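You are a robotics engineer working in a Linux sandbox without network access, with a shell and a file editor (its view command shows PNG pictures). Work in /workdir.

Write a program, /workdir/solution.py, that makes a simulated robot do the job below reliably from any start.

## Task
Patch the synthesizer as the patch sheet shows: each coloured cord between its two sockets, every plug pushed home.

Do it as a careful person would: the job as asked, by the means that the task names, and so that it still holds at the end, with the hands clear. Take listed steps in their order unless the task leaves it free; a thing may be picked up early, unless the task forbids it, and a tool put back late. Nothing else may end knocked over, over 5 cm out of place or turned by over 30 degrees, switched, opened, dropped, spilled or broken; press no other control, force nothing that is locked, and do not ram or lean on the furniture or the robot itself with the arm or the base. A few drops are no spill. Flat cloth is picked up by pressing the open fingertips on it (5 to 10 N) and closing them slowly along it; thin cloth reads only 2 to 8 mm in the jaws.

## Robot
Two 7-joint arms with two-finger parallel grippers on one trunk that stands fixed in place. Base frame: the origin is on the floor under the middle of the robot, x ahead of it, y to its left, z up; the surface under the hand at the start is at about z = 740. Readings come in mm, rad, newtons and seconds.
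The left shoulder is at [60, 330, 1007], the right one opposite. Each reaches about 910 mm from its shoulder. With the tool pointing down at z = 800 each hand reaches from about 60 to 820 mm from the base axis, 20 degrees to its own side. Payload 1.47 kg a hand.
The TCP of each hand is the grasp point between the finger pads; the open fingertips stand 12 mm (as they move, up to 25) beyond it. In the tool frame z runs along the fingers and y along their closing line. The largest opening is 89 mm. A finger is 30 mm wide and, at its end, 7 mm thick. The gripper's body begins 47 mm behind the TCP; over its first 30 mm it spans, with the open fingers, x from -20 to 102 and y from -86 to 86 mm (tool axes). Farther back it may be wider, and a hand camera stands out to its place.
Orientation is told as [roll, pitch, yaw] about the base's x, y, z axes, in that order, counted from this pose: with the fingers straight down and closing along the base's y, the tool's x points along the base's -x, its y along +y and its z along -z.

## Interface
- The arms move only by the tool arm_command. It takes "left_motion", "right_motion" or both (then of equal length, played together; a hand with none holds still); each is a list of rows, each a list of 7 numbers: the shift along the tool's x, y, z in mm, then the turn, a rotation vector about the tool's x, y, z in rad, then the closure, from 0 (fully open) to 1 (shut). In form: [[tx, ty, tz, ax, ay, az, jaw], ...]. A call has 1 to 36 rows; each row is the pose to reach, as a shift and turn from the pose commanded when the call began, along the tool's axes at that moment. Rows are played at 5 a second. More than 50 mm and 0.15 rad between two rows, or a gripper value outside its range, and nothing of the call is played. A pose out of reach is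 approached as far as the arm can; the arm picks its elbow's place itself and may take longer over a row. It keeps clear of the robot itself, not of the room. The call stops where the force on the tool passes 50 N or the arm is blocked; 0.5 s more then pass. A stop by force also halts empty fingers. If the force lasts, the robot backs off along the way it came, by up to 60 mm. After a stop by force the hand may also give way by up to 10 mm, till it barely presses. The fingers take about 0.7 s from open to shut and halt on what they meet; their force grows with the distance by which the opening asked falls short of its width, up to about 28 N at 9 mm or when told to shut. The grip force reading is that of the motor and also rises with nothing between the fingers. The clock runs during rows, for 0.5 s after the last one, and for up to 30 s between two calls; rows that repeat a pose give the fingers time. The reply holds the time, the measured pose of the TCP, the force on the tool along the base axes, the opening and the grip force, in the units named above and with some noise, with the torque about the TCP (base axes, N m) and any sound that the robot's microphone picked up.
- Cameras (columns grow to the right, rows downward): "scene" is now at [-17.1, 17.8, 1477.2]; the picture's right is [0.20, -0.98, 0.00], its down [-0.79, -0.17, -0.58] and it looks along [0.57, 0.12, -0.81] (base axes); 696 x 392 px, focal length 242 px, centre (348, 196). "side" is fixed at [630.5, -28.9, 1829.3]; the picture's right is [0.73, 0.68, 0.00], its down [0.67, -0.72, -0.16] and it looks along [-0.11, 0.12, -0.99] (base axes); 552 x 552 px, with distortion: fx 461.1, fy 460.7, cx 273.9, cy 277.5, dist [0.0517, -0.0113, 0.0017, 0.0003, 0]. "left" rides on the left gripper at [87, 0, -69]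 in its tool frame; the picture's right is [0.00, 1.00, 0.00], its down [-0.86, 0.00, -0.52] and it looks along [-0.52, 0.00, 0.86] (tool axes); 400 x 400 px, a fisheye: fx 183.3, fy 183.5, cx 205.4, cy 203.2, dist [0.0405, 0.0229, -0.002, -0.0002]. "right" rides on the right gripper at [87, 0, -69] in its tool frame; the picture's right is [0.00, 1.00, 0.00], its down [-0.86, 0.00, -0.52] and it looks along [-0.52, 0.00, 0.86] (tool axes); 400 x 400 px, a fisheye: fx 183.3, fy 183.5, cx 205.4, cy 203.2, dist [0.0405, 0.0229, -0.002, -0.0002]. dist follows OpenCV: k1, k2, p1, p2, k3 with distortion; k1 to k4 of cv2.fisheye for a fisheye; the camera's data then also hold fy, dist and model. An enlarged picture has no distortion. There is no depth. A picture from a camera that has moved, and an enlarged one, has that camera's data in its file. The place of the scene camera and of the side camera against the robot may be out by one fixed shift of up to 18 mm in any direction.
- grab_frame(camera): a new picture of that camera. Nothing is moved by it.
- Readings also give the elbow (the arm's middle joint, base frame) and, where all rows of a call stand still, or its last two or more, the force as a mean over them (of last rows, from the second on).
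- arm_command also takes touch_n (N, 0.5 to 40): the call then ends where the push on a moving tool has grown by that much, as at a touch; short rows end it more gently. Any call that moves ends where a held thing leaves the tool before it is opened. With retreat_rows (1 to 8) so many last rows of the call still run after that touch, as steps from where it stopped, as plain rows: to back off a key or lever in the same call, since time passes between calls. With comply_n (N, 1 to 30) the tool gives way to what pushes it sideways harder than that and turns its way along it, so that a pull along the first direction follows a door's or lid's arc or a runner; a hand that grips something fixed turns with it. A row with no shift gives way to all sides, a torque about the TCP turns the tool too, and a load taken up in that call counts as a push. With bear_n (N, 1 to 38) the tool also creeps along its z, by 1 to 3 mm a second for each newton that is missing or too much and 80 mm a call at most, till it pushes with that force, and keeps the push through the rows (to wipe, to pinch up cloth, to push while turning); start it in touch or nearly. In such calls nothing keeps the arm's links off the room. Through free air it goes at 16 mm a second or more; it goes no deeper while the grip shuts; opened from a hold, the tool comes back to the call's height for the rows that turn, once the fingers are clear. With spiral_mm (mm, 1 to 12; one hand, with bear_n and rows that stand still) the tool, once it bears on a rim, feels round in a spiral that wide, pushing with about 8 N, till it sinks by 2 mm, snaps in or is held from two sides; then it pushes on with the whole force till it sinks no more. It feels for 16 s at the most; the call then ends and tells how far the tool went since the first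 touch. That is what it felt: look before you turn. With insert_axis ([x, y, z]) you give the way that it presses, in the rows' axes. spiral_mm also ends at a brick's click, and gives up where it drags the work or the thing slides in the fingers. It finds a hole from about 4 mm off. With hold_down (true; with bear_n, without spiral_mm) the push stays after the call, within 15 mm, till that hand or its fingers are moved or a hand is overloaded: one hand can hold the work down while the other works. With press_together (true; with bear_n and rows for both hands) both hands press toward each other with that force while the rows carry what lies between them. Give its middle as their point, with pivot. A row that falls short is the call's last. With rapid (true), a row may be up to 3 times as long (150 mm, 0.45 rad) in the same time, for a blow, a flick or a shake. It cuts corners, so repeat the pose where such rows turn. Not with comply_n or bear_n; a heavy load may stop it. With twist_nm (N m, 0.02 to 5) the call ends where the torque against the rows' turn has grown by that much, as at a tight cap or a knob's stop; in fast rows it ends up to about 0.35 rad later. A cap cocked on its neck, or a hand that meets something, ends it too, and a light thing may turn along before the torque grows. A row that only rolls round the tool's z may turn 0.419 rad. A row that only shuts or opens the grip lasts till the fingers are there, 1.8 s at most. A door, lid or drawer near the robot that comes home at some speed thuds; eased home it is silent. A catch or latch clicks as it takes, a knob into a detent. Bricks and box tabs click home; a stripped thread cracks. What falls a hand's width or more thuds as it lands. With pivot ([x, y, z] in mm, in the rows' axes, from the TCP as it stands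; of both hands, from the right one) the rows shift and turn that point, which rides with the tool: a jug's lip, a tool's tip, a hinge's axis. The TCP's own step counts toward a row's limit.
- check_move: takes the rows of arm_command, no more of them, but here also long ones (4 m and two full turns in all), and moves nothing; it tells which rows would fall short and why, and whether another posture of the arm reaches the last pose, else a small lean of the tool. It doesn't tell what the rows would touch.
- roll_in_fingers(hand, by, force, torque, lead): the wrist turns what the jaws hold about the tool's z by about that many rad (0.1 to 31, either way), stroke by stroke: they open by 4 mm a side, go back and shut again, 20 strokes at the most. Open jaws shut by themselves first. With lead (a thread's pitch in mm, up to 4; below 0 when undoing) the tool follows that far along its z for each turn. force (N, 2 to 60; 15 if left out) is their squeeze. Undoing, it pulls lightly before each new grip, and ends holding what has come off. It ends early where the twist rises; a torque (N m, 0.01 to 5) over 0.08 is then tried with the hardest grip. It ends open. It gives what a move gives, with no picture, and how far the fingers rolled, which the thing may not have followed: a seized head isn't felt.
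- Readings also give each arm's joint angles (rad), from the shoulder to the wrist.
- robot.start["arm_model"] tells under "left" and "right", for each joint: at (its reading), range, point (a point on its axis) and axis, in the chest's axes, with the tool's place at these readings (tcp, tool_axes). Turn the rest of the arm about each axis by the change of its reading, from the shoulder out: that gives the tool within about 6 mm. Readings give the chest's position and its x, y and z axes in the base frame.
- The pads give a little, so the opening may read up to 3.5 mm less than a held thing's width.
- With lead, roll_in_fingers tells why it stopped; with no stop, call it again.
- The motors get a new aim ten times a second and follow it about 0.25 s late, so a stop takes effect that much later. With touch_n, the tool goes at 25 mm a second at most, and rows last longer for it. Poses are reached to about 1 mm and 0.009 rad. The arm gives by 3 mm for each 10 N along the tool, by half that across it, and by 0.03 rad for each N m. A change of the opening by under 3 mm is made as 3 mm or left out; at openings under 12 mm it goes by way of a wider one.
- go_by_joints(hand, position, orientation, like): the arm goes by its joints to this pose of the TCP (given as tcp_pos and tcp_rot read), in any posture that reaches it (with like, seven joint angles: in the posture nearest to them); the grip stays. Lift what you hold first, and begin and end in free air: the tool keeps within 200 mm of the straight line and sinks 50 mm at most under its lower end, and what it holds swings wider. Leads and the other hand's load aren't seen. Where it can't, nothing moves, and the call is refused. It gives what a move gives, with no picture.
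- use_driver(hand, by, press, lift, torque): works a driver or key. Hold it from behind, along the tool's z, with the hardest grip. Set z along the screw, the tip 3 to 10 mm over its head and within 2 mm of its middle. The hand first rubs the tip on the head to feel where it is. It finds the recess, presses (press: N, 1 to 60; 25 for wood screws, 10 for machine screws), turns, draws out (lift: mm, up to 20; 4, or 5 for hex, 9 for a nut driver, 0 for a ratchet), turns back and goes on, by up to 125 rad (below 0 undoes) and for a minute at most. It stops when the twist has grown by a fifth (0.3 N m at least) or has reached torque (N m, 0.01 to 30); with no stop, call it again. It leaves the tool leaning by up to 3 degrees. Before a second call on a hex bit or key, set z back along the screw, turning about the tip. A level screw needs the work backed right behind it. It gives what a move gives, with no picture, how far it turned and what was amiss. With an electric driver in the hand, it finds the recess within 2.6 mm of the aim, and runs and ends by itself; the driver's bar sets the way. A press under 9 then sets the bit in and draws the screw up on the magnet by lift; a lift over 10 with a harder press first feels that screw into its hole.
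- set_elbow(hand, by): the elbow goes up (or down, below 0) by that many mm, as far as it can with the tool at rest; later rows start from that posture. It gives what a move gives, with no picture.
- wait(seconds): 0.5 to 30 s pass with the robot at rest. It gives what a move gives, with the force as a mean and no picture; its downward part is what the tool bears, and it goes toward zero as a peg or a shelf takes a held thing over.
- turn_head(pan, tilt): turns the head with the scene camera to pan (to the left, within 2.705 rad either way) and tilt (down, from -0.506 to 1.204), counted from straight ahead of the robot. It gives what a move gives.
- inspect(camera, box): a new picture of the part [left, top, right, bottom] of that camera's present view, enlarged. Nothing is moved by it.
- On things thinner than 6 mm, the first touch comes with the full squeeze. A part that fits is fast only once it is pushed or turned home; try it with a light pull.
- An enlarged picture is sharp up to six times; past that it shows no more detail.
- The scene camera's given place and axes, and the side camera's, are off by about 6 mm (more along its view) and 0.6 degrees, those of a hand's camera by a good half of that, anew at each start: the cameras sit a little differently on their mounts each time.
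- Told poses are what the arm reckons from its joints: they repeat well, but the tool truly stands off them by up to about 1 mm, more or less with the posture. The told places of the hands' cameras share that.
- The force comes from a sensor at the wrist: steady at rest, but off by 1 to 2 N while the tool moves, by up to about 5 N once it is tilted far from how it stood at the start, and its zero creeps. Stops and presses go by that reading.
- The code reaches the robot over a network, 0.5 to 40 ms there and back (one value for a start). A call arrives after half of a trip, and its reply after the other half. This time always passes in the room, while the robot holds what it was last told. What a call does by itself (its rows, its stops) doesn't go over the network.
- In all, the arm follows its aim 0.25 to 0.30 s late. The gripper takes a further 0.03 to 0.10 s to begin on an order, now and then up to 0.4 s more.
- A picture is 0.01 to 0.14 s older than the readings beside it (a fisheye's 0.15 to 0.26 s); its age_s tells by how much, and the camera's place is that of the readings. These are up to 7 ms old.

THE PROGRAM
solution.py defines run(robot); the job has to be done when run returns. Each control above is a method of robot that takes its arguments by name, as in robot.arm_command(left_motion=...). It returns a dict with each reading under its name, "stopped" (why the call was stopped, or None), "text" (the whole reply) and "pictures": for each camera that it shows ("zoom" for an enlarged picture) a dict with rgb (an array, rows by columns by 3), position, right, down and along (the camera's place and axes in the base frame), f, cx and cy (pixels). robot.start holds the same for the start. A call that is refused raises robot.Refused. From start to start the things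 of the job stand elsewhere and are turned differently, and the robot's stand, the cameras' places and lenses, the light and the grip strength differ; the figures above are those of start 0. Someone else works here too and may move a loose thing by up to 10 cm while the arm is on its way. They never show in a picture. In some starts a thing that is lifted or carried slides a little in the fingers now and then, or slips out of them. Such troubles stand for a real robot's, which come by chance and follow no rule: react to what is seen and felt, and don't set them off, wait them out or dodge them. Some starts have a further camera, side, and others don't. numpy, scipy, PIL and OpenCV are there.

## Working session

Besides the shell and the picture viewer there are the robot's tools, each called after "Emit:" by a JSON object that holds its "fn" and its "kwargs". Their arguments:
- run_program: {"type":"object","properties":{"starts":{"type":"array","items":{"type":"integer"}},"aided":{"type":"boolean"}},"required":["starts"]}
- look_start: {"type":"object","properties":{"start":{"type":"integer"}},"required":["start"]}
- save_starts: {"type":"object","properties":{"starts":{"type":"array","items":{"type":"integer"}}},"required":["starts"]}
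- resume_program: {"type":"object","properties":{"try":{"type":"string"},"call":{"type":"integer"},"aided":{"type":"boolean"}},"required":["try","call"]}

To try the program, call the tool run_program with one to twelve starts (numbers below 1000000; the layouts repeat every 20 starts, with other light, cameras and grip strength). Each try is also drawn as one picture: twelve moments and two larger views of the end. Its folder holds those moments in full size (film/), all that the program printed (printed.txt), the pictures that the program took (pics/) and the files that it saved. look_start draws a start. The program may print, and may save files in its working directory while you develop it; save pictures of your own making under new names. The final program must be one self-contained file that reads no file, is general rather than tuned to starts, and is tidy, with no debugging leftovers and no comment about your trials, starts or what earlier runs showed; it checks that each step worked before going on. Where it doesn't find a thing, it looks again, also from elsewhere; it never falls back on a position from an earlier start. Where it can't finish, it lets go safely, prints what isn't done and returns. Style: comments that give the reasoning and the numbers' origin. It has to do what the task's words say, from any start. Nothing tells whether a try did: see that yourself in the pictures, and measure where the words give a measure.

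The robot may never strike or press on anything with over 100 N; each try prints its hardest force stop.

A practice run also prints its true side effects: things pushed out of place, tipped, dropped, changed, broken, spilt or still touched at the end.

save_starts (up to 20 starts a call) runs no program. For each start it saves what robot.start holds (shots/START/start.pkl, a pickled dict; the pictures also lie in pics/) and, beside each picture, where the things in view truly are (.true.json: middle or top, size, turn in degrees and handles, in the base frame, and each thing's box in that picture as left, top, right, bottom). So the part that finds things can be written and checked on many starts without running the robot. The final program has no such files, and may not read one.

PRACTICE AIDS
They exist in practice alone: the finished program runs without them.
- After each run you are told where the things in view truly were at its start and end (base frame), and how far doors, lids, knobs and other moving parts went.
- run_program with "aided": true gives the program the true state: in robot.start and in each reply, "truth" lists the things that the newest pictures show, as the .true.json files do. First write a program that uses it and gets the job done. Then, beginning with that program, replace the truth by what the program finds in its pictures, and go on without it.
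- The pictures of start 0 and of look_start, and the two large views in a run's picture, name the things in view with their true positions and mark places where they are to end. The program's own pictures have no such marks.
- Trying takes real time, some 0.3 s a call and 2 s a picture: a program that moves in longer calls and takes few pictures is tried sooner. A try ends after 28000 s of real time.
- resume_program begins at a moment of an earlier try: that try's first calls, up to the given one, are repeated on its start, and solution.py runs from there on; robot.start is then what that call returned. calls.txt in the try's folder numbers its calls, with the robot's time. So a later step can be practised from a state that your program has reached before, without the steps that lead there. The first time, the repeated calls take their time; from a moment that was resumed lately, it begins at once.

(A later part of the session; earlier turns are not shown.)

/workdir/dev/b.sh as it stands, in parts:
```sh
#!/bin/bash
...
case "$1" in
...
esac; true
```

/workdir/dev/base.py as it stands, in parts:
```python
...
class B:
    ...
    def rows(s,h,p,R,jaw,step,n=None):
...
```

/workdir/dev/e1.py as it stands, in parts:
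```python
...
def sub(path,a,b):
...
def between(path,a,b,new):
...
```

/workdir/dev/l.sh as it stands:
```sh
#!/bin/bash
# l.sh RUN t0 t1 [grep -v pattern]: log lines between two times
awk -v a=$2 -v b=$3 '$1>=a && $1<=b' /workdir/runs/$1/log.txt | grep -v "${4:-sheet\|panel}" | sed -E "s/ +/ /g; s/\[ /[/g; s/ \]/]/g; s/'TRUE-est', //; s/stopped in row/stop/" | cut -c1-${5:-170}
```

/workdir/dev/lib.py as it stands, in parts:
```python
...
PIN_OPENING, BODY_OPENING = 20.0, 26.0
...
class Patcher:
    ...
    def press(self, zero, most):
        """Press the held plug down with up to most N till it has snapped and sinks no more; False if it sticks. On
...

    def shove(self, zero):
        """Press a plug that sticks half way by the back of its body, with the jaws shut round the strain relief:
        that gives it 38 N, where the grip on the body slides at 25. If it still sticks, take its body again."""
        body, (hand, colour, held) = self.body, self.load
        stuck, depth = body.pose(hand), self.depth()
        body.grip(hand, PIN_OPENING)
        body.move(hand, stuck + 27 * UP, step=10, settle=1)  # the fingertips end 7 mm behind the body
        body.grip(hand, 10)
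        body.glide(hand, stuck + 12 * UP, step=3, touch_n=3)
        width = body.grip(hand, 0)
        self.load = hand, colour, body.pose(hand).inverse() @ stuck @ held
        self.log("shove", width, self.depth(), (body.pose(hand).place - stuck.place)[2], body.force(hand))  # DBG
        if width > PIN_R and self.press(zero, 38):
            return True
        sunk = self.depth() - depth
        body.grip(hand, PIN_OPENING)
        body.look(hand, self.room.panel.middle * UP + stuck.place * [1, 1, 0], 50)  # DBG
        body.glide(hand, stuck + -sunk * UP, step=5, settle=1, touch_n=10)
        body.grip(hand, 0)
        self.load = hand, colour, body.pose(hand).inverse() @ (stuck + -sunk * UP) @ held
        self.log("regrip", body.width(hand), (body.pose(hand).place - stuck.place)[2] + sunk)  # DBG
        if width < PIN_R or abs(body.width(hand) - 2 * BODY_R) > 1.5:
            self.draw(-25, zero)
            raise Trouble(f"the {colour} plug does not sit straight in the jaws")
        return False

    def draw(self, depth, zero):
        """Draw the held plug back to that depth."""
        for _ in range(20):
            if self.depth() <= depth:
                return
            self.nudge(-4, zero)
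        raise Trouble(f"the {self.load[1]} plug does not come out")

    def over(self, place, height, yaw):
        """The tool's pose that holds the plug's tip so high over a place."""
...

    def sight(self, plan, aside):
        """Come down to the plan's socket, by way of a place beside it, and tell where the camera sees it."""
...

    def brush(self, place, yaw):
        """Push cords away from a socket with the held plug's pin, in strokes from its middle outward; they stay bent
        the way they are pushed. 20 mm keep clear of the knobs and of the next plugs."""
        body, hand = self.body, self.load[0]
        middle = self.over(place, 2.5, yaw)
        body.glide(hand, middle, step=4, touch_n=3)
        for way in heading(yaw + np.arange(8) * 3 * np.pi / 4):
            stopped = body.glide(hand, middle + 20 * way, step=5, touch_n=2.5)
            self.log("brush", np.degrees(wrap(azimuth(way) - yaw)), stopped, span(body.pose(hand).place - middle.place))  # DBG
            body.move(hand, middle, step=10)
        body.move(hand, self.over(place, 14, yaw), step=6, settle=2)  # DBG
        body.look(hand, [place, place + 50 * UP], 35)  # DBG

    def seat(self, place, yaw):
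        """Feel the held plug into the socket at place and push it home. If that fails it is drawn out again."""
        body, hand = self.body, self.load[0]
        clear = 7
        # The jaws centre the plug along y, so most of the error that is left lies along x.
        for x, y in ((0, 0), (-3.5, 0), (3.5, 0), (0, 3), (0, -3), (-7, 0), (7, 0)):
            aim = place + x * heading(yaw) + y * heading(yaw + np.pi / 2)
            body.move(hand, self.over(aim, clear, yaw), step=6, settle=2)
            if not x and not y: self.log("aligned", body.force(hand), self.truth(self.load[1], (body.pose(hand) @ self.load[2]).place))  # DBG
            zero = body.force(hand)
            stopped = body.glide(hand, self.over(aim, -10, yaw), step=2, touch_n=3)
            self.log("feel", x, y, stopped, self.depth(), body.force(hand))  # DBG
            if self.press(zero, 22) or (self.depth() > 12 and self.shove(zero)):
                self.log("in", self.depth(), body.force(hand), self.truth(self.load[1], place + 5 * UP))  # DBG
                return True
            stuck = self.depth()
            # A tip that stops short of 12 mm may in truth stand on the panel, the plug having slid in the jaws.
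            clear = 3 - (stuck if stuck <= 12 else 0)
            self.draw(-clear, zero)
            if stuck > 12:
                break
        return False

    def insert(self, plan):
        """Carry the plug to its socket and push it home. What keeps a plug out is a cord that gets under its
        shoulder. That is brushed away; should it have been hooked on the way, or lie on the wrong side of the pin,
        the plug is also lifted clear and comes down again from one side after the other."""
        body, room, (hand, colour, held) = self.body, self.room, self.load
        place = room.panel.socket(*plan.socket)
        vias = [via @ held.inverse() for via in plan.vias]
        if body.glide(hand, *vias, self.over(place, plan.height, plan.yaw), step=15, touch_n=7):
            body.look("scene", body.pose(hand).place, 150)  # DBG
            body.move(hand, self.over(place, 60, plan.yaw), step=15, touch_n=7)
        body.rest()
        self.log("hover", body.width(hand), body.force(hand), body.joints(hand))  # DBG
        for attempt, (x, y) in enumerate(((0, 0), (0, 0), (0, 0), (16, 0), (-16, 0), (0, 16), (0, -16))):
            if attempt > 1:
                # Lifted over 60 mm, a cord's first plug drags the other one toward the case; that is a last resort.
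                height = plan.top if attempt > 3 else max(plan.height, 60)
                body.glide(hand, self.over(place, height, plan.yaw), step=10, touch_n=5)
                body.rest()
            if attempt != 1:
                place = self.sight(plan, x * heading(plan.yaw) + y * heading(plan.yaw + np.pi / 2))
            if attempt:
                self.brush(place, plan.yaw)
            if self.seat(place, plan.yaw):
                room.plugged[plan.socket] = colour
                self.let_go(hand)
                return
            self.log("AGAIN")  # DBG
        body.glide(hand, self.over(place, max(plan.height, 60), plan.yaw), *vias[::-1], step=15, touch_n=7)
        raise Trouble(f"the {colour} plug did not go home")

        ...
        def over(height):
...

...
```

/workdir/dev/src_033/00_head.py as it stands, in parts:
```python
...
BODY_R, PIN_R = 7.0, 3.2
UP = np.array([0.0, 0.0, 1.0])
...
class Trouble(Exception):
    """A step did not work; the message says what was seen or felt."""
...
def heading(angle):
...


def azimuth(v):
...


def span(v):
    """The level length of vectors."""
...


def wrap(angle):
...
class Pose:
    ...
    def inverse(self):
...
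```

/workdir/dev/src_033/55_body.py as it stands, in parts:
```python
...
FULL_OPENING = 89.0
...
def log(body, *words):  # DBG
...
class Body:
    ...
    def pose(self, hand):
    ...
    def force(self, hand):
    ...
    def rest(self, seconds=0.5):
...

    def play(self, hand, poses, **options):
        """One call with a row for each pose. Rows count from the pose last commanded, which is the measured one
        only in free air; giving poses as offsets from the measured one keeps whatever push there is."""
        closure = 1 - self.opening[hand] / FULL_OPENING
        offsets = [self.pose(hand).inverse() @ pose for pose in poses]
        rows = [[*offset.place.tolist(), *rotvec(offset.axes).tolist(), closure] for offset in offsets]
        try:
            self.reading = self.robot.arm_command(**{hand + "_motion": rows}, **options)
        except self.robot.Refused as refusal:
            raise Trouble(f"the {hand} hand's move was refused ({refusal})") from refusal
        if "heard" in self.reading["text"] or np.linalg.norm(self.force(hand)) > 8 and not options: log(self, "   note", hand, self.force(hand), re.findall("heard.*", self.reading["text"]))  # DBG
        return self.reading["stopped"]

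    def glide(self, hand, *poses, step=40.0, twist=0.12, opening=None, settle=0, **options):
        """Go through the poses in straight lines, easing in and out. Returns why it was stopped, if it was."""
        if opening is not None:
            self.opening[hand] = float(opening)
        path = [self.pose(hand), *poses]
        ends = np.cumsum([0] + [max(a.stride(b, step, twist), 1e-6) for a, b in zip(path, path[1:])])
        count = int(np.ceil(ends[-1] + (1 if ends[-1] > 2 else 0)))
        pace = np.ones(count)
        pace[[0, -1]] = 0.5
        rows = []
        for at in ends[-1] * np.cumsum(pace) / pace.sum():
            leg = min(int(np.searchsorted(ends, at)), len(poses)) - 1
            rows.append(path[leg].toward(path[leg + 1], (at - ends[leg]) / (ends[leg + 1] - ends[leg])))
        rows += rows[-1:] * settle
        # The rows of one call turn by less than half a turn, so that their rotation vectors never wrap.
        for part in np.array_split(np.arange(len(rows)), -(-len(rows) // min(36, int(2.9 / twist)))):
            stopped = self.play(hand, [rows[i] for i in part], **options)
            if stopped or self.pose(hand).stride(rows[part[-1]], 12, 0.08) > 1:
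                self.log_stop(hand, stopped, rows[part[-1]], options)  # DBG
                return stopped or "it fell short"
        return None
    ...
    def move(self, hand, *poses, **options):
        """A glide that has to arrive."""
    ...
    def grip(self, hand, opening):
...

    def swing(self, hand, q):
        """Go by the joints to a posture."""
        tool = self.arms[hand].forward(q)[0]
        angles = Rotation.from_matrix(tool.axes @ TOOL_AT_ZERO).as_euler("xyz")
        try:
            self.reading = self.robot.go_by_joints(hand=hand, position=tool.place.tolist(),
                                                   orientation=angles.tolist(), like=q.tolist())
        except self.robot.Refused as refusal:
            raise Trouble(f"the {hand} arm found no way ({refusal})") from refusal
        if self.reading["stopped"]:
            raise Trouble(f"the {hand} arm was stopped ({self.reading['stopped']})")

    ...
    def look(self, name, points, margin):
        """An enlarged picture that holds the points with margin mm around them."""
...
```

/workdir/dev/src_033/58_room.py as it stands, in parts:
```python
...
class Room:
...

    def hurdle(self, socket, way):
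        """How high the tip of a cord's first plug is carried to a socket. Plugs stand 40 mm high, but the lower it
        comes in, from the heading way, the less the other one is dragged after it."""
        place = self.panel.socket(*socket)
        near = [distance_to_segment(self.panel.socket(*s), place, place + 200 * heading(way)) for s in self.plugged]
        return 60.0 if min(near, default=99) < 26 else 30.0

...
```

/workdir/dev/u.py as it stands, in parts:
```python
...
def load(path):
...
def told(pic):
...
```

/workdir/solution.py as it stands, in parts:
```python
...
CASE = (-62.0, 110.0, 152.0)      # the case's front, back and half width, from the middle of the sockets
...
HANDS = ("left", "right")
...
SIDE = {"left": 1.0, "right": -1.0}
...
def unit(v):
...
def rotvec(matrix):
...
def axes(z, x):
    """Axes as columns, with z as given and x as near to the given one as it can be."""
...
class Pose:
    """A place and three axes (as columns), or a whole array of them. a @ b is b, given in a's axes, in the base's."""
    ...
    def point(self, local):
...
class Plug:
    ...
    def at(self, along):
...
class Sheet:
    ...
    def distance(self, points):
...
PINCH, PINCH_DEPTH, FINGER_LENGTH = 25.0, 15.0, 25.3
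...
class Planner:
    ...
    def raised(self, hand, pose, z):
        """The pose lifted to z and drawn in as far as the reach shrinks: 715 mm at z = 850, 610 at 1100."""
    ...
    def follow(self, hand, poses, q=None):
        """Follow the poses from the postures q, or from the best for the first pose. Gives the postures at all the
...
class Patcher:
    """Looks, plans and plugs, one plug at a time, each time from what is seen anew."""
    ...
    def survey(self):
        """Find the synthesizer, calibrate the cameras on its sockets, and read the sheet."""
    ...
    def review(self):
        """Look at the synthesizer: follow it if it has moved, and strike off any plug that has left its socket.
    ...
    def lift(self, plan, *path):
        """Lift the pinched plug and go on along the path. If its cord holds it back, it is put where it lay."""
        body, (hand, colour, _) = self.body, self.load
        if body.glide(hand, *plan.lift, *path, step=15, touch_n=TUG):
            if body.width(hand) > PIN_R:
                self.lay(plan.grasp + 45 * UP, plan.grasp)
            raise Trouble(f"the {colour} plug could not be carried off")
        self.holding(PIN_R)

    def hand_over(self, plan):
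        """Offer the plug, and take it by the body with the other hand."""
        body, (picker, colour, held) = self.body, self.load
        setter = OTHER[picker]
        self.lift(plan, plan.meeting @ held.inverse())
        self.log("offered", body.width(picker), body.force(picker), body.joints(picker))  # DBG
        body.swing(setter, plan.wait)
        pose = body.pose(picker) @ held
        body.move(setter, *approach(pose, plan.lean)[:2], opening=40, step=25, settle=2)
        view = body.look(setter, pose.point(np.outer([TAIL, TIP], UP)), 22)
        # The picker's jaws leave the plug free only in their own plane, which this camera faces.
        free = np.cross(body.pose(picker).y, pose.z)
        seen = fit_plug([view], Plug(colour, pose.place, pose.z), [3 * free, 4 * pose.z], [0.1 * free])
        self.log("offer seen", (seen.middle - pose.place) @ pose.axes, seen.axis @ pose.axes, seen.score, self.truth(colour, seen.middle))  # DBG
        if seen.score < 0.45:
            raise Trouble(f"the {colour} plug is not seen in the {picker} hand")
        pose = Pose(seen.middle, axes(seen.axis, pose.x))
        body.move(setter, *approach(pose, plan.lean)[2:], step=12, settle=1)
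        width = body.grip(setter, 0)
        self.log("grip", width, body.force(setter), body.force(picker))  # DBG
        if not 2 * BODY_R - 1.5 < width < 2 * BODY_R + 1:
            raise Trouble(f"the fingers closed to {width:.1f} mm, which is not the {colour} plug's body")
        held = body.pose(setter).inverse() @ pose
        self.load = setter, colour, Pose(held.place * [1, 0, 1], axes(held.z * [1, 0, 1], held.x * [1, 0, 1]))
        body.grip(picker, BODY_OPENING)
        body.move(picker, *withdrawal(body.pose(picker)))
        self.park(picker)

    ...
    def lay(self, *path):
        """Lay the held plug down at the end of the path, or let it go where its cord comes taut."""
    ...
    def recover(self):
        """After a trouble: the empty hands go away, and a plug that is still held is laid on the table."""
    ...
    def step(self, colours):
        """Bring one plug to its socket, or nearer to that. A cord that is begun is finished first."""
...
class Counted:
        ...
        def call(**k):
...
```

```bash
cd /workdir; dev/l.sh 033_start43 1290 1570 'nudge\|brush\|track\|note\| 2.5 ' 150 | head -40; echo; dev/l.sh 033_start43 2640 3030 'nudge\|brush\|track\|note\| 2.5 ' 150 | head -50; echo;  dev/l.sh 033_start57 1440 1710 'nudge\|brush\|track\|note\| 2.5 ' 150 | head -50
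```

```text
1290.3 AGAIN
1299.2 ring [0.38 -0.2 -0.01]
1324.8 aligned [0.4 0.1 -0.8] None
1326.8 feel 0 0 stop 8 1.76 [0.4 0.1 -0.1]
1338.7 feel -3.5 0 stop 5 1.46 [0.1 -0.2 -0.5]
1350.9 feel 3.5 0 stop 6 4.44 [2.8 0.4 -0.3]
1381.1 shove 13.7 28.23 23.3 [4.4 3.8 -0.6]
1397.0 stop right 10 [653.8 -20.1 820.] [-3.5 -1.3 10.03] [0.2 -0.3 2.3] row 6 (right hand): the force on the tool changed by as much as was a
1398.7 regrip 13.7 9.73
1406.8 stop right None [659.6 -15.8 846.9] [3.5 1.12 14.9] [0.2 -0.7 0.4] [0.58 0.89 -0.18 1.07 0.16 1.22 1.1]
1411.3 AGAIN
1420.2 ring [0.08 -0.09 -0.]
1446.5 aligned [0.2 -0.2 -1.] None
1449.1 feel 0 0 None 10.3 [0.3 -0.1 -0.4]
1466.3 feel -3.5 0 None 10.4 [0.4 -0.1 -0.5]
1482.4 feel 3.5 0 None 9.49 [0. 0.3 -0.2]
1510.4 shove 13.2 37.78 18.7 [1.5 0.8 -0.4]
1521.4 regrip 13.7 -0.88
1529.4 stop right None [661.4 -15.6 845.9] [5.42 2.07 16.3] [0.8 -0.9 1.9] [0.56 0.88 -0.14 1.1 0.14 1.18 1.1]
1535.1 AGAIN
1543.9 ring [0.37 -0.11 -0.01]
1569.6 aligned [0.3 -0.2 -1.] None

2642.1 ring None
2643.5 aligned [0.5 0.4 0.1] None
2646.0 feel 0 0 None 9.33 [-0.1 -0.2 0.4]
2672.0 shove 7.6 27.13 21.6 [6.2 1. -1.2]
2690.6 regrip 13.7 -4.92
2700.8 AGAIN
2725.0 aligned [-0.9 -3.1 -2.8] None
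2727.0 feel 0 0 stop 8 -1.06 [-1.3 -0.6 1.]
2739.9 feel -3.5 0 stop 6 1.75 [-0.2 -1.9 -0.2]
2751.9 feel 3.5 0 stop 5 0.45 [0.1 0.7 -0.1]
2781.0 shove 13.7 28.41 23.6 [4.9 -1.1 -0.4]
2795.7 stop left 10 [655.8 -16. 819.7] [-2.1 2.1 8.94] [-0.4 0.3 2.5] row 5 (left hand): the force on the tool changed by as much as was as
2796.8 regrip 13.7 9.24
2810.4 AGAIN
2812.5 stop left 5 [654.7 -17.9 885.7] [-3.41 -3.89 -33.42] [-0.3 -0.4 -2.2] row 5 (left hand): the force on the tool changed by as much as was as
2816.2 ring None
2842.1 aligned [-0.1 0.1 -0.4] None
2844.7 feel 0 0 None 10.0 [0.1 0.8 -0.2]
2865.6 shove 13.7 38.83 23.1 [5. -1. -0.5]
2869.8 regrip 13.7 0.7
2882.3 AGAIN
2884.1 stop left 5 [657.1 -14.9 884.1] [-0.49 -1.09 -35.74] [-0.4 -1. -3.1] row 4 (left hand): the force on the tool changed by as much as was as
2887.5 ring None
2915.0 aligned [-0.1 0.7 -0.4] None
2917.7 feel 0 0 None 10.87 [-0.2 0.6 0.]
2936.3 shove 13.7 38.39 22.5 [4.6 -1. -0.5]
2941.1 regrip 13.7 0.7
2953.7 AGAIN
2955.6 stop left 5 [657. -16. 886.8] [-0.71 -2.47 -33.74] [-0.3 -0.6 -2.5] row 5 (left hand): the force on the tool changed by as much as was as
2959.3 ring None
2985.8 aligned [-0.5 0.6 -0.6] None
2988.3 feel 0 0 None 10.16 [-0.2 0.8 -0.3]
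3012.6 shove 7.9 38.6 26.5 [2.8 -0.3 -0.6]
3016.6 regrip 13.7 0.6
3029.1 AGAIN

1453.7 aligned [0. -0.2 -0.3] None
1456.2 feel 0 0 None 10.41 [-0.3 0.3 -0.6]
1475.1 shove 13.2 39.4 22.7 [1.7 -3.5 -0.4]
1479.0 regrip 13.6 0.2
1491.8 AGAIN
1501.4 ring None
1528.8 aligned [0.3 -0.3 -0.4] None
1531.3 feel 0 0 None 9.74 [0.3 -0.1 -0.2]
1550.8 shove 7.6 39.37 26.0 [-0.7 -1.2 3.2]
1555.2 regrip 13.6 0.6
1568.0 AGAIN
1577.5 ring None
1605.0 aligned [0. 0. -0.6] None
1607.5 feel 0 0 None 10.22 [0.5 -0.1 -0.5]
1626.5 shove 8.0 40.01 24.6 [1.1 -3. -0.2]
1630.6 regrip 12.8 0.6
1643.4 AGAIN
1652.9 ring None
1679.8 aligned [0. 0.2 -0.5] None
1682.4 feel 0 0 None 10.3 [0.3 0.4 -0.6]
1706.1 shove 7.6 13.16 24.0 [0.1 0.3 0.]
```

```bash
cd /workdir; dev/l.sh 033_start43 2660 2702 'note\|track' 150; grep -h "regrip" runs/033_start*/log.txt | awk '{print $3, $4}' | grep -v '\[' | tr '\n' ';'; grep -n "" runs/033_start43/calls.txt | awk '{t=$0} /268[0-9]\.|269[0-2]\./' | cut -c1-220 | head -20
```

```text
2660.8 nudge 0.66 27.02 [-1.6 1. 21.8]
2662.1 nudge -7 27.02 [7.8 -4.7 10.8]
2663.4 nudge -5.4 27.13 [1.2 -1.1 7.6]
2664.6 nudge -3.8 27.13 [3.4 -2.3 2.7]
2672.0 shove 7.6 27.13 21.6 [6.2 1. -1.2]
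2673.1 nudge 4.0 27.13 [-1. 3.1 5.4]
2674.2 nudge 4.0 27.33 [-1.8 3.2 9.6]
2675.4 nudge 4.0 27.51 [-1.3 1.8 13.6]
2676.5 nudge 4.0 28.2 [-1. 2.1 16.7]
2677.6 nudge 4.0 29.0 [-2.5 2.2 20.5]
2678.8 nudge 2.1 28.98 [-1.9 1.6 22.2]
2679.9 nudge 1.08 29.27 [-0.4 1.3 22.8]
2681.0 nudge 0.72 29.27 [0.1 0.3 23.5]
2682.2 nudge 0.3 29.27 [-0.1 0.2 23.3]
2683.5 nudge -7 29.18 [3. -2. 15.]
2684.8 nudge -7 28.4 [3.6 -1.3 9.1]
2686.0 nudge -4.55 28.41 [4.8 -2.6 4.3]
2690.6 regrip 13.7 -4.92
2691.8 nudge -4 28.32 [0.6 1.3 -5.4]
2692.9 nudge -4 27.91 [3.6 -0.8 -11.4]
2694.0 nudge -4 22.11 [-1.1 -0.3 -12.3]
2695.2 nudge -4 9.81 [-5.1 2.1 -1.9]
2696.3 nudge -4 7.39 [0.8 -1.2 0.1]
2697.4 nudge -4 4.8 [1.3 -0.1 -0.9]
2698.6 nudge -4 1.01 [-0.6 0. -0.9]
2699.7 nudge -4 -2.79 [-0.2 -0.3 -1.1]
2700.8 nudge -4 -6.49 [-0.6 -1. -1.5]
2700.8 AGAIN
13.7 -5.44;13.3 -4.07;13.3 -1.91;13.7 -3.71;13.7 -2.3;13.3 0.5;13.3 -3.73;13.2 -2.8;13.7 -2.63;13.7 -1.32;13.7 9.73;13.7 -0.88;0.0 -0.2;13.7 -3.12;13.7 -4.92;13.7 9.24;13.7 0.7;13.7 0.7;13.7 0.6;13.7 -0.0;7.2 10.4;13.7 -1.97;13.2 0.68;13.6 -0.93;13.6 -4.83;13.6 8.33;13.2 1.0;13.6 0.7;13.6 0.4;14.0 0.9;13.5 -3.63;13.2 -4.12;13.2 -1.79;13.7 10.4;13.7 0.8;13.7 0.4;13.7 0.0;13.7 0.8;13.7 -4.81;13.7 8.68;13.7 0.3;13.7 0.1;13.2 0.0;13.7 0.8;13.7 0.0;13.6 -2.26;13.6 -0.33;13.2 10.95;13.6 0.2;13.6 0.6;12.8 0.6;3.6 1.12;13.6 0.68;13.2 -0.7;1625:1625 2681.0 s arm_command
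1626:1626 2682.2 s arm_command
1627:1627 2683.5 s arm_command
1628:1628 2684.8 s arm_command
1629:1629 2686.0 s arm_command
1630:1630 2687.3 s arm_command
1631:1631 2687.3 s inspect
1632:1632 2689.3 s arm_command
1633:1633 2690.6 s arm_command
1634:1634 2691.8 s arm_command
1635:1635 2692.9 s arm_command
```

```bash
cd /workdir; cat > /tmp/e.py <<'E'
exec(open('/workdir/dev/e1.py').read())
between(T, "    def shove(self, zero):", "    def draw(self, depth, zero):", '''    def shove(self, zero):
        """Press a plug that sticks half way by the back of its body, with the jaws shut round the strain relief:
        that gives it 38 N, where the grip on the body slides at 25. If it still sticks, take its body again."""
        body, (hand, colour, held) = self.body, self.load
        # 27 mm higher, the fingertips end 7 mm behind the body; where they still close on it, it has slid in them.
        for stuck in (body.pose(hand) + np.outer((0, 7, 14), UP)):
            body.release(hand, PIN_OPENING)
            body.move(hand, stuck + 27 * UP, step=10, settle=1)
            if body.grip(hand, 10) < 2 * BODY_R - 1.5:
                break
        body.glide(hand, stuck + 12 * UP, step=3, touch_n=3)
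        width = body.grip(hand, 0)
        self.load = hand, colour, body.pose(hand).inverse() @ stuck @ held
        depth = self.depth()
        self.log("shove", width, self.depth(), (body.pose(hand).place - stuck.place)[2], body.force(hand))  # DBG
        behind = PIN_R < width < 2 * BODY_R - 1.5
        if behind and self.press(zero, 38):
            return True
        stuck = stuck + (depth - self.depth()) * UP
        body.release(hand, PIN_OPENING)
        body.look(hand, self.room.panel.middle * UP + stuck.place * [1, 1, 0], 50)  # DBG
        body.glide(hand, stuck, step=5, settle=1, touch_n=10)
        body.grip(hand, 0)
        self.load = hand, colour, body.pose(hand).inverse() @ stuck @ held
        self.log("regrip", body.width(hand), (body.pose(hand).place - stuck.place)[2])  # DBG
        if not behind or abs(body.width(hand) - 2 * BODY_R) > 1.5 or self.depth() > 35:
            self.draw(-25, zero)
            raise Trouble(f"the {colour} plug does not sit straight in the jaws")
        return False

''')
sub('/workdir/src/55_body.py', '''    def swing(self, hand, q):''', '''    def release(self, hand, opening):
        """Open, and wait till the arm has sprung to the pose that it was told."""
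        self.grip(hand, opening)
        self.rest()

    def swing(self, hand, q):''')
between(T, "    def brush(self, place, yaw):", "    def seat(self, place, yaw):", '''    def brush(self, place, yaw, aside):
        """Push cords away from a socket with the held plug's pin: across it from a place aside, then in strokes from
        its middle outward. They stay bent the way they are pushed. 20 mm keep clear of the knobs and the next plugs."""
        body, hand = self.body, self.load[0]
        middle = self.over(place, 2.5, yaw)
        body.move(hand, self.over(place + aside, 14, yaw), step=10)
        body.glide(hand, middle + aside, step=4, touch_n=3)
        for way in heading(azimuth(-aside) + np.arange(8) * 3 * np.pi / 4):
            stopped = body.glide(hand, middle + 20 * way, step=5, touch_n=2.5)
            self.log("brush", np.degrees(wrap(azimuth(way) - yaw)), stopped, span(body.pose(hand).place - middle.place))  # DBG
            body.move(hand, middle, step=10)
        body.move(hand, self.over(place, 14, yaw), step=6, settle=2)  # DBG
        body.look(hand, [place, place + 50 * UP], 35)  # DBG

''')
sub(T, '''            if attempt != 1:
                place = self.sight(plan, x * heading(plan.yaw) + y * heading(plan.yaw + np.pi / 2))
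            if attempt:
                self.brush(place, plan.yaw)
''', '''            aside = x * heading(plan.yaw) + y * heading(plan.yaw + np.pi / 2)
            if attempt != 1:
                place = self.sight(plan, aside)
            if attempt:
                self.brush(place, plan.yaw, aside)
''')
E
python3 /tmp/e.py; grep -n "def __getitem__" -A3 src/00_head.py; cat dev/e1.py
```

```text
99:    def __getitem__(self, index):
100-        return Pose(self.place[index], self.axes[index])
101-
102-    def __matmul__(self, other):
import re
def sub(path,a,b):
    s=open(path).read(); assert s.count(a)==1,(path,a[:50],s.count(a)); open(path,'w').write(s.replace(a,b))
def between(path,a,b,new):
    s=open(path).read(); i=s.index(a); j=s.index(b,i); open(path,'w').write(s[:i]+new+s[j:])
P='/workdir/src/60_plan.py'; T='/workdir/src/70_task.py'
```

```bash
cd /workdir; ls shots/19 shots/19/pics; ls runs | grep -i "19\|39"; cat shots/19/pics/000_scene.true.json | head -c 1500
```

```text
shots/19:
pics
start.pkl

shots/19/pics:
000_left.json
000_left.png
000_left.true.json
000_right.json
000_right.png
000_right.true.json
000_scene.json
000_scene.png
000_scene.true.json
000_side.json
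000_side.png
000_side.true.json
010_start19
012_start19
013_start19
014_start19
015_start19
019_start0
024_start19
030_start39
{"time_s": 0.0, "things": [{"name": "white patch cord", "centre": [761.0, -357.0, 743.0], "corners": [[692.0, -380.0, 747.0], [819.0, -368.0, 742.0], [816.0, -342.0, 742.0], [691.0, -340.0, 747.0]], "top_z": 747.0, "box": [434, 148, 456, 174]}, {"name": "white patch plug", "centre": [658.0, -342.0, 747.0], "size": [14.0, 14.0, 70.0], "yaw": -87.0, "tilt": 90, "foot_top_z": [740.0, 754.0], "box": [443, 174, 452, 191]}, {"name": "white patch plug", "centre": [659.0, -381.0, 747.0], "size": [14.0, 14.0, 70.0], "yaw": -87.0, "tilt": 90, "foot_top_z": [740.0, 754.0], "box": [455, 173, 464, 190]}, {"name": "red patch cord", "centre": [602.0, 94.0, 743.0], "corners": [[653.0, 68.0, 742.0], [657.0, 100.0, 742.0], [538.0, 127.0, 747.0], [531.0, 87.0, 747.0]], "top_z": 747.0, "box": [295, 189, 318, 222]}, {"name": "red patch plug", "centre": [505.0, 132.0, 747.0], "size": [14.0, 14.0, 70.0], "yaw": -100.0, "tilt": 90, "foot_top_z": [740.0, 754.0], "box": [289, 221, 297, 242]}, {"name": "red patch plug", "centre": [498.0, 93.0, 747.0], "size": [14.0, 14.0, 70.0], "yaw": -100.0, "tilt": 90, "foot_top_z": [740.0, 754.0], "box": [304, 222, 311, 244]}, {"name": "yellow patch cord", "centre": [793.0, -482.0, 743.0], "corners": [[740.0, -531.0, 747.0], [848.0, -468.0, 742.0], [834.0, -443.0, 742.0], [722.0, -495.0, 747.0]], "top_z": 747.0}, {"name": "yellow patch plug", "centre": [693.0, -510.0, 747.0], "size": [14.0, 14.0, 70.0], "yaw": -64.0, "tilt": 90, "foot_top_z": [740.0, 754.0], "box":
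```

Emit:
{"fn": "look_start", "kwargs": {"start": 19}}

```text
t: 0.0
left_tcp_pos: [373.5, 117.9, 1087.0]
left_tcp_rot: [0.0, 0.0, -0.002]
left_contact_force: [0.0, 0.0, 0.0]
left_moment: [0.0, 0.0, 0.0]
left_gripper_width: 88.7
left_finger_force: 0.0
left_joint angles: [1.059, -0.367, -0.375, 2.033, -0.133, 1.454, -2.421]
left_elbow: [47.8, 391.0, 1297.9]
right_tcp_pos: [361.5, -288.9, 1086.2]
right_tcp_rot: [0.0, 0.0, 0.0]
right_contact_force: [0.0, 0.0, 0.0]
right_moment: [0.0, 0.0, 0.0]
right_gripper_width: 88.7
right_finger_force: 0.1
right_joint angles: [1.255, -0.876, -0.674, 2.192, -0.504, 1.686, -2.424]
right_elbow: [29.0, -529.2, 1225.9]
chest position: [0.2, 0.0, 1007.1]
chest axes: [[1.0, -0.0004, 0.0], [0.0004, 1.0, 0.0], [0.0, 0.0, 1.0]]
head pan, tilt: [-0.061, 0.862]
pictures: runs/034_start19/pics/000_scene.png, runs/034_start19/pics/000_right.png, runs/034_start19/pics/000_left.png, runs/034_start19/pics/000_side.png
```

```bash
cd /workdir; ls runs/024_start19 runs/024_start19/pics | head -20; grep -n "TROUBLE\|PLAN blue" runs/030_start39/log.txt | cut -c1-150 | head -30; python3 - <<'E'
import json
for n in ('scene','side'):
    d=json.load(open(f'/workdir/shots/19/pics/000_{n}.true.json'))
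    for t in d['things']:
        if 'blue' in t['name'] or 'green' in t['name']: print(n,t)
E
grep "panel" runs/030_start39/log.txt | head -2 | cut -c1-200
```

```text
runs/024_start19:
calls.txt
film.png
log.txt
printed.txt
solution.py
state_1003.pkl
state_1023.pkl
state_1042.pkl
state_1061.pkl
state_151.pkl
state_218.pkl
state_22.pkl
state_285.pkl
state_309.pkl
state_353.pkl
state_393.pkl
state_41.pkl
state_437.pkl
state_475.pkl
364:1037.8 PLAN blue (2, 2) left c70.8 f1
371:1092.3 TROUBLE the blue plug could not be carried off
567:1536.6 PLAN blue (2, 2) left c77.0 f1
574:1591.3 TROUBLE the blue plug could not be carried off
578:1591.3 PLAN blue (2, 2) left c91.3 f1
585:1653.2 TROUBLE the blue plug could not be carried off
589:1653.2 PLAN blue (2, 2) left c95.3 f1
596:1707.5 TROUBLE the blue plug could not be carried off
600:1707.5 PLAN blue (2, 2) left c107.7 f1
607:1761.2 TROUBLE the blue plug could not be carried off
611:1761.2 PLAN blue (2, 2) left c102.6 f1
618:1821.8 TROUBLE the blue plug could not be carried off
622:1821.8 PLAN blue (2, 2) right c111.1 f1
629:1869.1 TROUBLE the blue plug could not be carried off
633:1875.4 PLAN blue (2, 2) left c117.7 f-1
640:1938.4 TROUBLE the blue plug could not be carried off
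scene {'name': 'blue patch cord', 'centre': [596.0, -47.0, 743.0], 'corners': [[644.0, -82.0, 742.0], [656.0, -55.0, 742.0], [539.0, -3.0, 747.0], [523.0, -41.0, 747.0]], 'top_z': 747.0, 'box': [341, 201, 364, 222]}
scene {'name': 'blue patch plug', 'centre': [508.0, 8.0, 747.0], 'size': [14.0, 14.0, 70.0], 'yaw': -109.0, 'tilt': 90, 'foot_top_z': [740.0, 754.0], 'box': [333, 218, 342, 239]}
scene {'name': 'blue patch plug', 'centre': [492.0, -28.0, 747.0], 'size': [14.0, 14.0, 70.0], 'yaw': -113.0, 'tilt': 90, 'foot_top_z': [740.0, 754.0], 'box': [346, 222, 356, 242]}
scene {'name': 'green patch cord', 'centre': [608.0, 325.0, 743.0], 'corners': [[539.0, 304.0, 747.0], [663.0, 310.0, 742.0], [663.0, 339.0, 742.0], [538.0, 343.0, 747.0]], 'top_z': 747.0, 'box': [218, 191, 240, 225]}
scene {'name': 'green patch plug', 'centre': [505.0, 343.0, 747.0], 'size': [14.0, 14.0, 70.0], 'yaw': -88.0, 'tilt': 90, 'foot_top_z': [740.0, 754.0], 'box': [213, 225, 221, 247]}
scene {'name': 'green patch plug', 'centre': [506.0, 303.0, 747.0], 'size': [14.0, 14.0, 70.0], 'yaw': -88.0, 'tilt': 90, 'foot_top_z': [740.0, 754.0], 'box': [228, 224, 235, 246]}
side {'name': 'blue patch cord', 'centre': [596.0, -47.0, 743.0], 'corners': [[644.0, -82.0, 742.0], [656.0, -55.0, 742.0], [539.0, -3.0, 747.0], [523.0, -41.0, 747.0]], 'top_z': 747.0, 'box': [222, 303, 261, 330]}
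side {'name': 'blue patch plug', 'centre': [508.0, 8.0, 747.0], 'size': [14.0, 14.0, 70.0], 'yaw': -109.0, 'tilt': 90, 'foot_top_z': [740.0, 754.0], 'box': [195, 313, 222, 330]}
side {'name': 'blue patch plug', 'centre': [492.0, -28.0, 747.0], 'size': [14.0, 14.0, 70.0], 'yaw': -113.0, 'tilt': 90, 'foot_top_z': [740.0, 754.0], 'box': [202, 328, 230, 344]}
side {'name': 'green patch cord', 'centre': [608.0, 325.0, 743.0], 'corners': [[539.0, 304.0, 747.0], [663.0, 310.0, 742.0], [663.0, 339.0, 742.0], [538.0, 343.0, 747.0]], 'top_z': 747.0, 'box': [115, 197, 160, 240]}
side {'name': 'green patch plug', 'centre': [505.0, 343.0, 747.0], 'size': [14.0, 14.0, 70.0], 'yaw': -88.0, 'tilt': 90, 'foot_top_z': [740.0, 754.0], 'box': [94, 230, 116, 252]}
side {'name': 'green patch plug', 'centre': [506.0, 303.0, 747.0], 'size': [14.0, 14.0, 70.0], 'yaw': -88.0, 'tilt': 90, 'foot_top_z': [740.0, 754.0], 'box': [107, 238, 128, 261]}
  29.8 panel [ 683.26 -147.46  790.  ] 0.28 [18, 18, 18, 18, 18] {'scene': [-4.672, 1.452, -4.947, 0.0, 0.007, 0.011], 'left': [-0.394, 4.223, 4.331, -0.001, -0.002, 0.009], 'right': [0.217, 2.864, 0.ls: cannot access 'runs/024_start19/pics': No such file or directory
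```

View /workdir/runs/034_start19/pics/000_side.png

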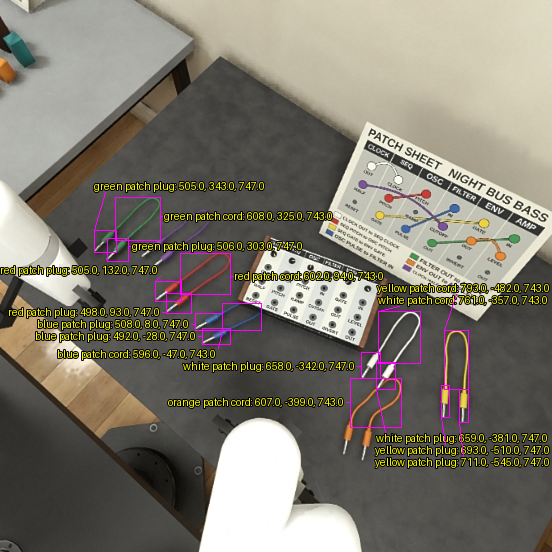

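```bash
cd /workdir; sed -n 1,50p src/20_panel.py; grep -c "carried off" runs/03[03]_*/log.txt runs/028_*/log.txt | grep -v ":0"; dev/l.sh 030_start39 1037 1095 'nudge' 220
```

```text
# ---------------------------------------------------------------------------------------------------- synthesizer

class Panel:
    """Where the synthesizer stands: the middle of its sockets, and the heading from its front to its back."""

    def __init__(self, middle, yaw):
        self.middle, self.yaw = np.array(middle, float), float(yaw)
        self.back, self.left = heading(yaw), heading(yaw + np.pi / 2)

    def socket(self, row, col):
        return self.middle + (1 - row) * ROW_PITCH * self.back + (2.5 - col) * COL_PITCH * self.left

    def sockets(self):
        return np.array([self.socket(*s) for s in SOCKETS])

    def outside(self, points):
        """Level distance from the case; below 0 over it."""
        offset = np.asarray(points) - self.middle
        x, y = offset @ self.back, offset @ self.left
        dx, dy = np.maximum(CASE[0] - x, x - CASE[1]), np.abs(y) - CASE[2]
        return np.hypot(np.maximum(dx, 0), np.maximum(dy, 0)) + np.minimum(np.maximum(dx, dy), 0)

    def hides(self, view, points, margin):
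        """Whether the case, grown by margin, stands between the camera and these points of the table."""
        pixels = view.project(points)
        heights = np.linspace(TABLE_Z, PANEL_Z + margin, 4)
        return np.any([self.outside(view.on_plane(pixels, z * UP)) < margin for z in heights], 0)


def ring_map(view, grid):
    """How much each point of a 1 mm grid looks like a socket's middle (0.35 for a clear one, 0 for none): an even
    ring, 0.75 darker in log brightness than the panel. Knobs are far darker and uneven. The glossy hole can mirror
    a lamp, so it is left out."""
    light = np.log(view.sample(view.grey(), grid) + 8)
    ring, square, around = (cv2.filter2D(image, -1, annulus(*radii)) for image, radii in
                            ((light, (4.8, 7.0)), (light ** 2, (4.8, 7.0)), (light, (9.4, 11))))
    uneven = np.sqrt(np.maximum(square - ring ** 2, 0))
    seen = cv2.erode(view.sees(grid).astype(np.uint8), np.ones((21, 21)), borderValue=1)
    return np.maximum(0.6 - np.abs(around - ring - 0.75) - 1.5 * uneven, 0) * seen


def find_panel(view, middle, half_x, half_y, least=14):
    """The best fit of the whole socket grid, or None when too few sockets show."""
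    grid = level_grid(np.array([middle[0], middle[1], PANEL_Z]), half_x, half_y)
    rings = ring_map(view, grid)
    # Wide peaks forgive the few mm by which an uncalibrated view is stretched.
    wide = np.pad(blur(cv2.dilate(rings, np.ones((5, 5))), 1.2), 130)
    rows, cols = rings.shape
    best = (0, None)
    for yaw in np.arange(-1.0, 1.0, 0.02):
runs/030_start39/log.txt:8
1037.8 ---- call 472
1037.8 track 0.69 0.0
1037.8 scan b(493,-27,161|0.88) b(510,15,160|0.88) g(508,344,-179|0.83) g(509,304,-178|0.82) y(709,-546,-153|0.81)
1037.8 PLAN blue (2, 2) left c70.8 f1
1051.3 examine [508.91 14.42 747.57] [-0.94 0.33 0.03] 1.0 moved [-1.27 -0.88 0.57] None
1051.3 plan (2, 2) c13.0 [0. -0. -1.] [440. -75. 1020.] 150.0 0.45 0.0 0.0 30.0 tw 0.0
1061.9 down stop 7 [-0.36 -0.28 0.] [-1.2 -0.2 0.6]
1062.9 pinch 6.5 [-1. -0.6 0.3]
1072.3 stop left 9 [440.6 17.7 964.3] [7.02 6.45 -46.25] [0.3 -0.6 -1.9] row 16 (left hand): the force on the tool changed by as much as was a
1081.0 stop left 4 [484.7 22. 794.2] [-0.66 -0.78 28.9] [-1.5 -0.4 1.6] row 6 (left hand): the force on the tool changed by as much as was as
1092.3 TROUBLE the blue plug could not be carried off
1092.3 ---- call 493
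1092.3 track 0.72 0.0
1092.3 scan b(463,23,161|0.88) b(576,-108,-131|0.88) y(691,-510,-154|0.84) g(509,304,-179|0.83) g(508,344,-179|0.83) y(709,-546,-154|0.82)
1092.3 PLAN green (2, 3) left c70.8 f1
```

```bash
cd /workdir; cat > /tmp/e.py <<'E'
exec(open('/workdir/dev/e1.py').read())
B='/workdir/src/55_body.py'
between(B, "    def play(self, hand, poses, **options):", "    def glide(self", '''    def rows(self, hand, poses):
        """A row for each pose. Rows count from the pose last commanded, which is the measured one only in free air;
        giving poses as offsets from the measured one keeps whatever push there is."""
        offsets = [self.pose(hand).inverse() @ pose for pose in poses]
        closure = 1 - self.opening[hand] / FULL_OPENING
        return {hand + "_motion": [[*at.place.tolist(), *rotvec(at.axes).tolist(), closure] for at in offsets]}

    def command(self, **arguments):
        try:
            self.reading = self.robot.arm_command(**arguments)
        except self.robot.Refused as refusal:
            raise Trouble(f"a move was refused ({refusal})") from refusal
        if "heard" in self.reading["text"]: log(self, "   note", re.findall("heard.*", self.reading["text"]))  # DBG
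        return self.reading["stopped"]

    def play(self, hand, poses, **options):
        return self.command(**self.rows(hand, poses), **options)

    def together(self, shifts, **options):
        """Move both hands through their shifts in one call."""
        left, right = (self.rows(hand, self.pose(hand) + shifts[hand]) for hand in HANDS)
        return self.command(**left, **right, **options)

''')
sub(T, '''                self.lay(plan.grasp + 45 * UP, plan.grasp)
''', '''                self.lay(plan.grasp + 45 * UP, plan.grasp)
                self.unhook(colour)
''')
sub(T, '''    def hand_over(self, plan):''', '''    def unhook(self, colour):
        """Free a cord that runs under a corner of the case and round its foot: both hands press on the cheeks near
        that corner, lift, and set the foot down 30 mm farther in, beyond the cord."""
        body, panel = self.body, self.room.panel
        end, side = min(itertools.product(CASE[:2], (1, -1)), key=lambda corner: self.room.distance(
            colour, panel.middle + corner[0] * panel.back + corner[1] * CASE[2] * panel.left))
        inward = -np.sign(end) * panel.back
        outward = {hand: SIDE[hand] * panel.left for hand in HANDS}
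        for hand in HANDS:
            place = panel.middle + end * panel.back + 30 * inward + (CASE[2] + 27) * outward[hand]
            pose = Pose(place + (FINGER_LENGTH - 30) * UP, axes(-UP, outward[hand]))
            postures, cost = self.planner.follow(hand, [self.planner.raised(hand, pose, 990.0), pose + 100 * UP, pose])
            self.log("cheek", hand, pose.place, cost)  # DBG
            body.swing(hand, postures[0])
            body.move(hand, pose + 100 * UP, opening=0, settle=1)
            body.move(hand, pose, step=10, touch_n=5)
            stopped = body.glide(hand, pose + -20 * outward[hand], step=3, touch_n=3)
            self.log("touch", stopped, (body.pose(hand).place - pose.place) @ outward[hand], body.force(hand))  # DBG
        body.look("scene", panel.middle, 250)  # DBG
        middle = body.pose("right").inverse().point((body.pose("left").place + body.pose("right").place) / 2)
        squeeze = dict(bear_n=25, press_together=True, pivot=middle.tolist())
        for shift in (0 * UP, 16 * UP, 30 * unit(inward - side * panel.left), -16 * UP):
            stopped = body.together({hand: np.outer(np.minimum(np.arange(1, 13) / 10, 1), shift) for hand in HANDS}, **squeeze)
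            self.log("heave", stopped, *(w for hand in HANDS for w in (body.pose(hand).place, body.force(hand))))  # DBG
            print(body.reading["text"][:300])  # DBG
            body.look("scene", panel.middle + end * panel.back + side * CASE[2] * panel.left, 100)  # DBG
        body.together({hand: np.outer(np.arange(1, 11) * 3, outward[hand]) for hand in HANDS})
        self.log("off", *(w for hand in HANDS for w in (body.pose(hand).place, body.force(hand))))  # DBG

    def hand_over(self, plan):''')
sub('/workdir/src/58_room.py', '''    def hurdle(self''', '''    def distance(self, colour, point):
        """The level distance from a point to where that cord was last seen."""
        return span(self.litter[colour] - point[:2]).min(initial=np.inf)

    def hurdle(self''')
E
python3 /tmp/e.py; dev/b.sh - <<'E'
def run(robot):
    p = Patcher(Counted(robot, 0))
    p.survey()
    for i in range(2):
        p.keep(); p.review()
        try:
            p.step(["blue"])
        except Trouble as t:
            p.log("TROUBLE", str(t)); p.recover()
        p.body.look("scene", p.room.panel.middle + -100 * heading(0.0), 250)
E
python3 -c "import ast;ast.parse(open('/workdir/solution.py').read())"
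```

```text
(no output)
```

Emit:
{"fn": "run_program", "kwargs": {"starts": [19]}}

```text
start 19: the program ran to its end; ended at 255 s after 112 calls; force stops 0; side effects: none; picture: runs/035_start19/film.png
truly, at the start (base frame, mm): white patch cord middle [761.0, -357.0, 743.0]; white patch plug middle [658.0, -342.0, 747.0], turned -87.0 degrees; white patch plug middle [659.0, -381.0, 747.0], turned -87.0 degrees; red patch cord middle [602.0, 94.0, 743.0]; red patch plug middle [505.0, 132.0, 747.0], turned -100.0 degrees; red patch plug middle [498.0, 93.0, 747.0], turned -100.0 degrees; yellow patch cord middle [793.0, -482.0, 743.0]; yellow patch plug middle [693.0, -510.0, 747.0], turned -64.0 degrees; yellow patch plug middle [711.0, -545.0, 747.0], turned -64.0 degrees; blue patch cord middle [596.0, -47.0, 743.0]; blue patch plug middle [508.0, 8.0, 747.0], turned -109.0 degrees; blue patch plug middle [492.0, -28.0, 747.0], turned -113.0 degrees; green patch cord middle [608.0, 325.0, 743.0]; green patch plug middle [505.0, 343.0, 747.0], turned -88.0 degrees; green patch plug middle [506.0, 303.0, 747.0], turned -88.0 degrees; orange patch cord middle [607.0, -399.0, 743.0]
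truly, at the end (base frame, mm): white patch cord middle [761.0, -358.0, 743.0]; white patch plug middle [658.0, -342.0, 747.0], turned -89.0 degrees; white patch plug middle [659.0, -381.0, 747.0], turned -87.0 degrees; red patch cord middle [602.0, 94.0, 743.0]; red patch plug middle [505.0, 132.0, 747.0], turned -100.0 degrees; red patch plug middle [498.0, 93.0, 747.0], turned -100.0 degrees; yellow patch cord middle [793.0, -482.0, 743.0]; yellow patch plug middle [693.0, -510.0, 747.0], turned -64.0 degrees; yellow patch plug middle [711.0, -545.0, 747.0], turned -64.0 degrees; blue patch cord middle [650.0, -10.0, 748.0]; blue patch plug middle [549.0, 52.0, 747.0], turned -156.0 degrees; blue patch plug middle [612.0, -122.0, 749.0], turned -57.0 degrees; green patch cord middle [608.0, 325.0, 743.0]; green patch plug middle [505.0, 343.0, 747.0], turned -88.0 degrees; green patch plug middle [506.0, 303.0, 747.0], turned -88.0 degrees; orange patch cord middle [607.0, -399.0, 743.0]
t: 99.8
left_tcp_pos: [607.6, 2.1, 784.2]
left_tcp_rot: [-0.003, 0.01, -1.271]
left_contact_force: [-20.6, 25.9, 11.9]
left_mean force: [-18.37, 23.34, 10.64]
left_moment: [-0.39, -0.2, -0.2]
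left_gripper_width: 0.0
left_finger_force: 22.3
left_joint angles: [0.56, 0.789, -0.026, 1.428, 0.019, 0.935
t: 102.8
left_tcp_pos: [608.1, 2.5, 786.3]
left_tcp_rot: [-0.014, 0.033, -1.266]
left_contact_force: [-10.9, 24.6, -8.2]
left_mean force: [-10.74, 24.03, -8.38]
left_moment: [-0.09, -0.07, -0.08]
left_gripper_width: 0.0
left_finger_force: 22.8
left_joint angles: [0.567, 0.803, -0.035, 1.391, 0.016, 
t: 105.8
left_tcp_pos: [633.3, -12.3, 785.9]
left_tcp_rot: [-0.016, 0.036, -1.267]
left_contact_force: [-16.0, 26.8, -7.0]
left_mean force: [-14.38, 25.68, -8.12]
left_moment: [-0.11, -0.08, -0.14]
left_gripper_width: 0.0
left_finger_force: 22.3
left_joint angles: [0.564, 0.927, -0.035, 1.171, 0.017
t: 108.8
left_tcp_pos: [634.0, -12.1, 785.3]
left_tcp_rot: [-0.003, 0.012, -1.271]
left_contact_force: [-22.6, 28.1, 11.5]
left_mean force: [-22.69, 28.37, 11.5]
left_moment: [-0.39, -0.24, -0.23]
left_gripper_width: 0.0
left_finger_force: 22.8
left_joint angles: [0.559, 0.909, -0.031, 1.211, 0.023,
t: 216.6
left_tcp_pos: [632.0, -12.9, 784.0]
left_tcp_rot: [-0.002, 0.016, -1.276]
left_contact_force: [-20.5, 26.5, 10.4]
left_mean force: [-19.54, 24.17, 9.88]
left_moment: [-0.46, -0.25, -0.18]
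left_gripper_width: 0.0
left_finger_force: 22.4
left_joint angles: [0.564, 0.904, -0.033, 1.223, 0.019,
t: 219.6
left_tcp_pos: [632.5, -12.7, 785.3]
left_tcp_rot: [-0.01, 0.038, -1.273]
left_contact_force: [-13.8, 26.3, -7.2]
left_mean force: [-13.72, 25.4, -7.72]
left_moment: [-0.15, -0.11, -0.11]
left_gripper_width: 0.0
left_finger_force: 21.9
left_joint angles: [0.571, 0.923, -0.04, 1.18, 0.016, 1.
t: 222.6
left_tcp_pos: [659.2, -27.7, 785.6]
left_tcp_rot: [-0.012, 0.04, -1.274]
left_contact_force: [-15.4, 27.1, -1.5]
left_mean force: [-14.69, 26.08, -1.78]
left_moment: [-0.16, -0.14, -0.12]
left_gripper_width: 0.0
left_finger_force: 22.2
left_joint angles: [0.562, 1.101, -0.04, 0.857, 0.017, 
t: 225.6
left_tcp_pos: [660.3, -28.0, 785.1]
left_tcp_rot: [-0.002, 0.018, -1.277]
left_contact_force: [-21.4, 28.1, 9.6]
left_mean force: [-21.44, 28.29, 9.68]
left_moment: [-0.38, -0.21, -0.21]
left_gripper_width: 0.0
left_finger_force: 21.9
left_joint angles: [0.559, 1.077, -0.037, 0.911, 0.023,
```

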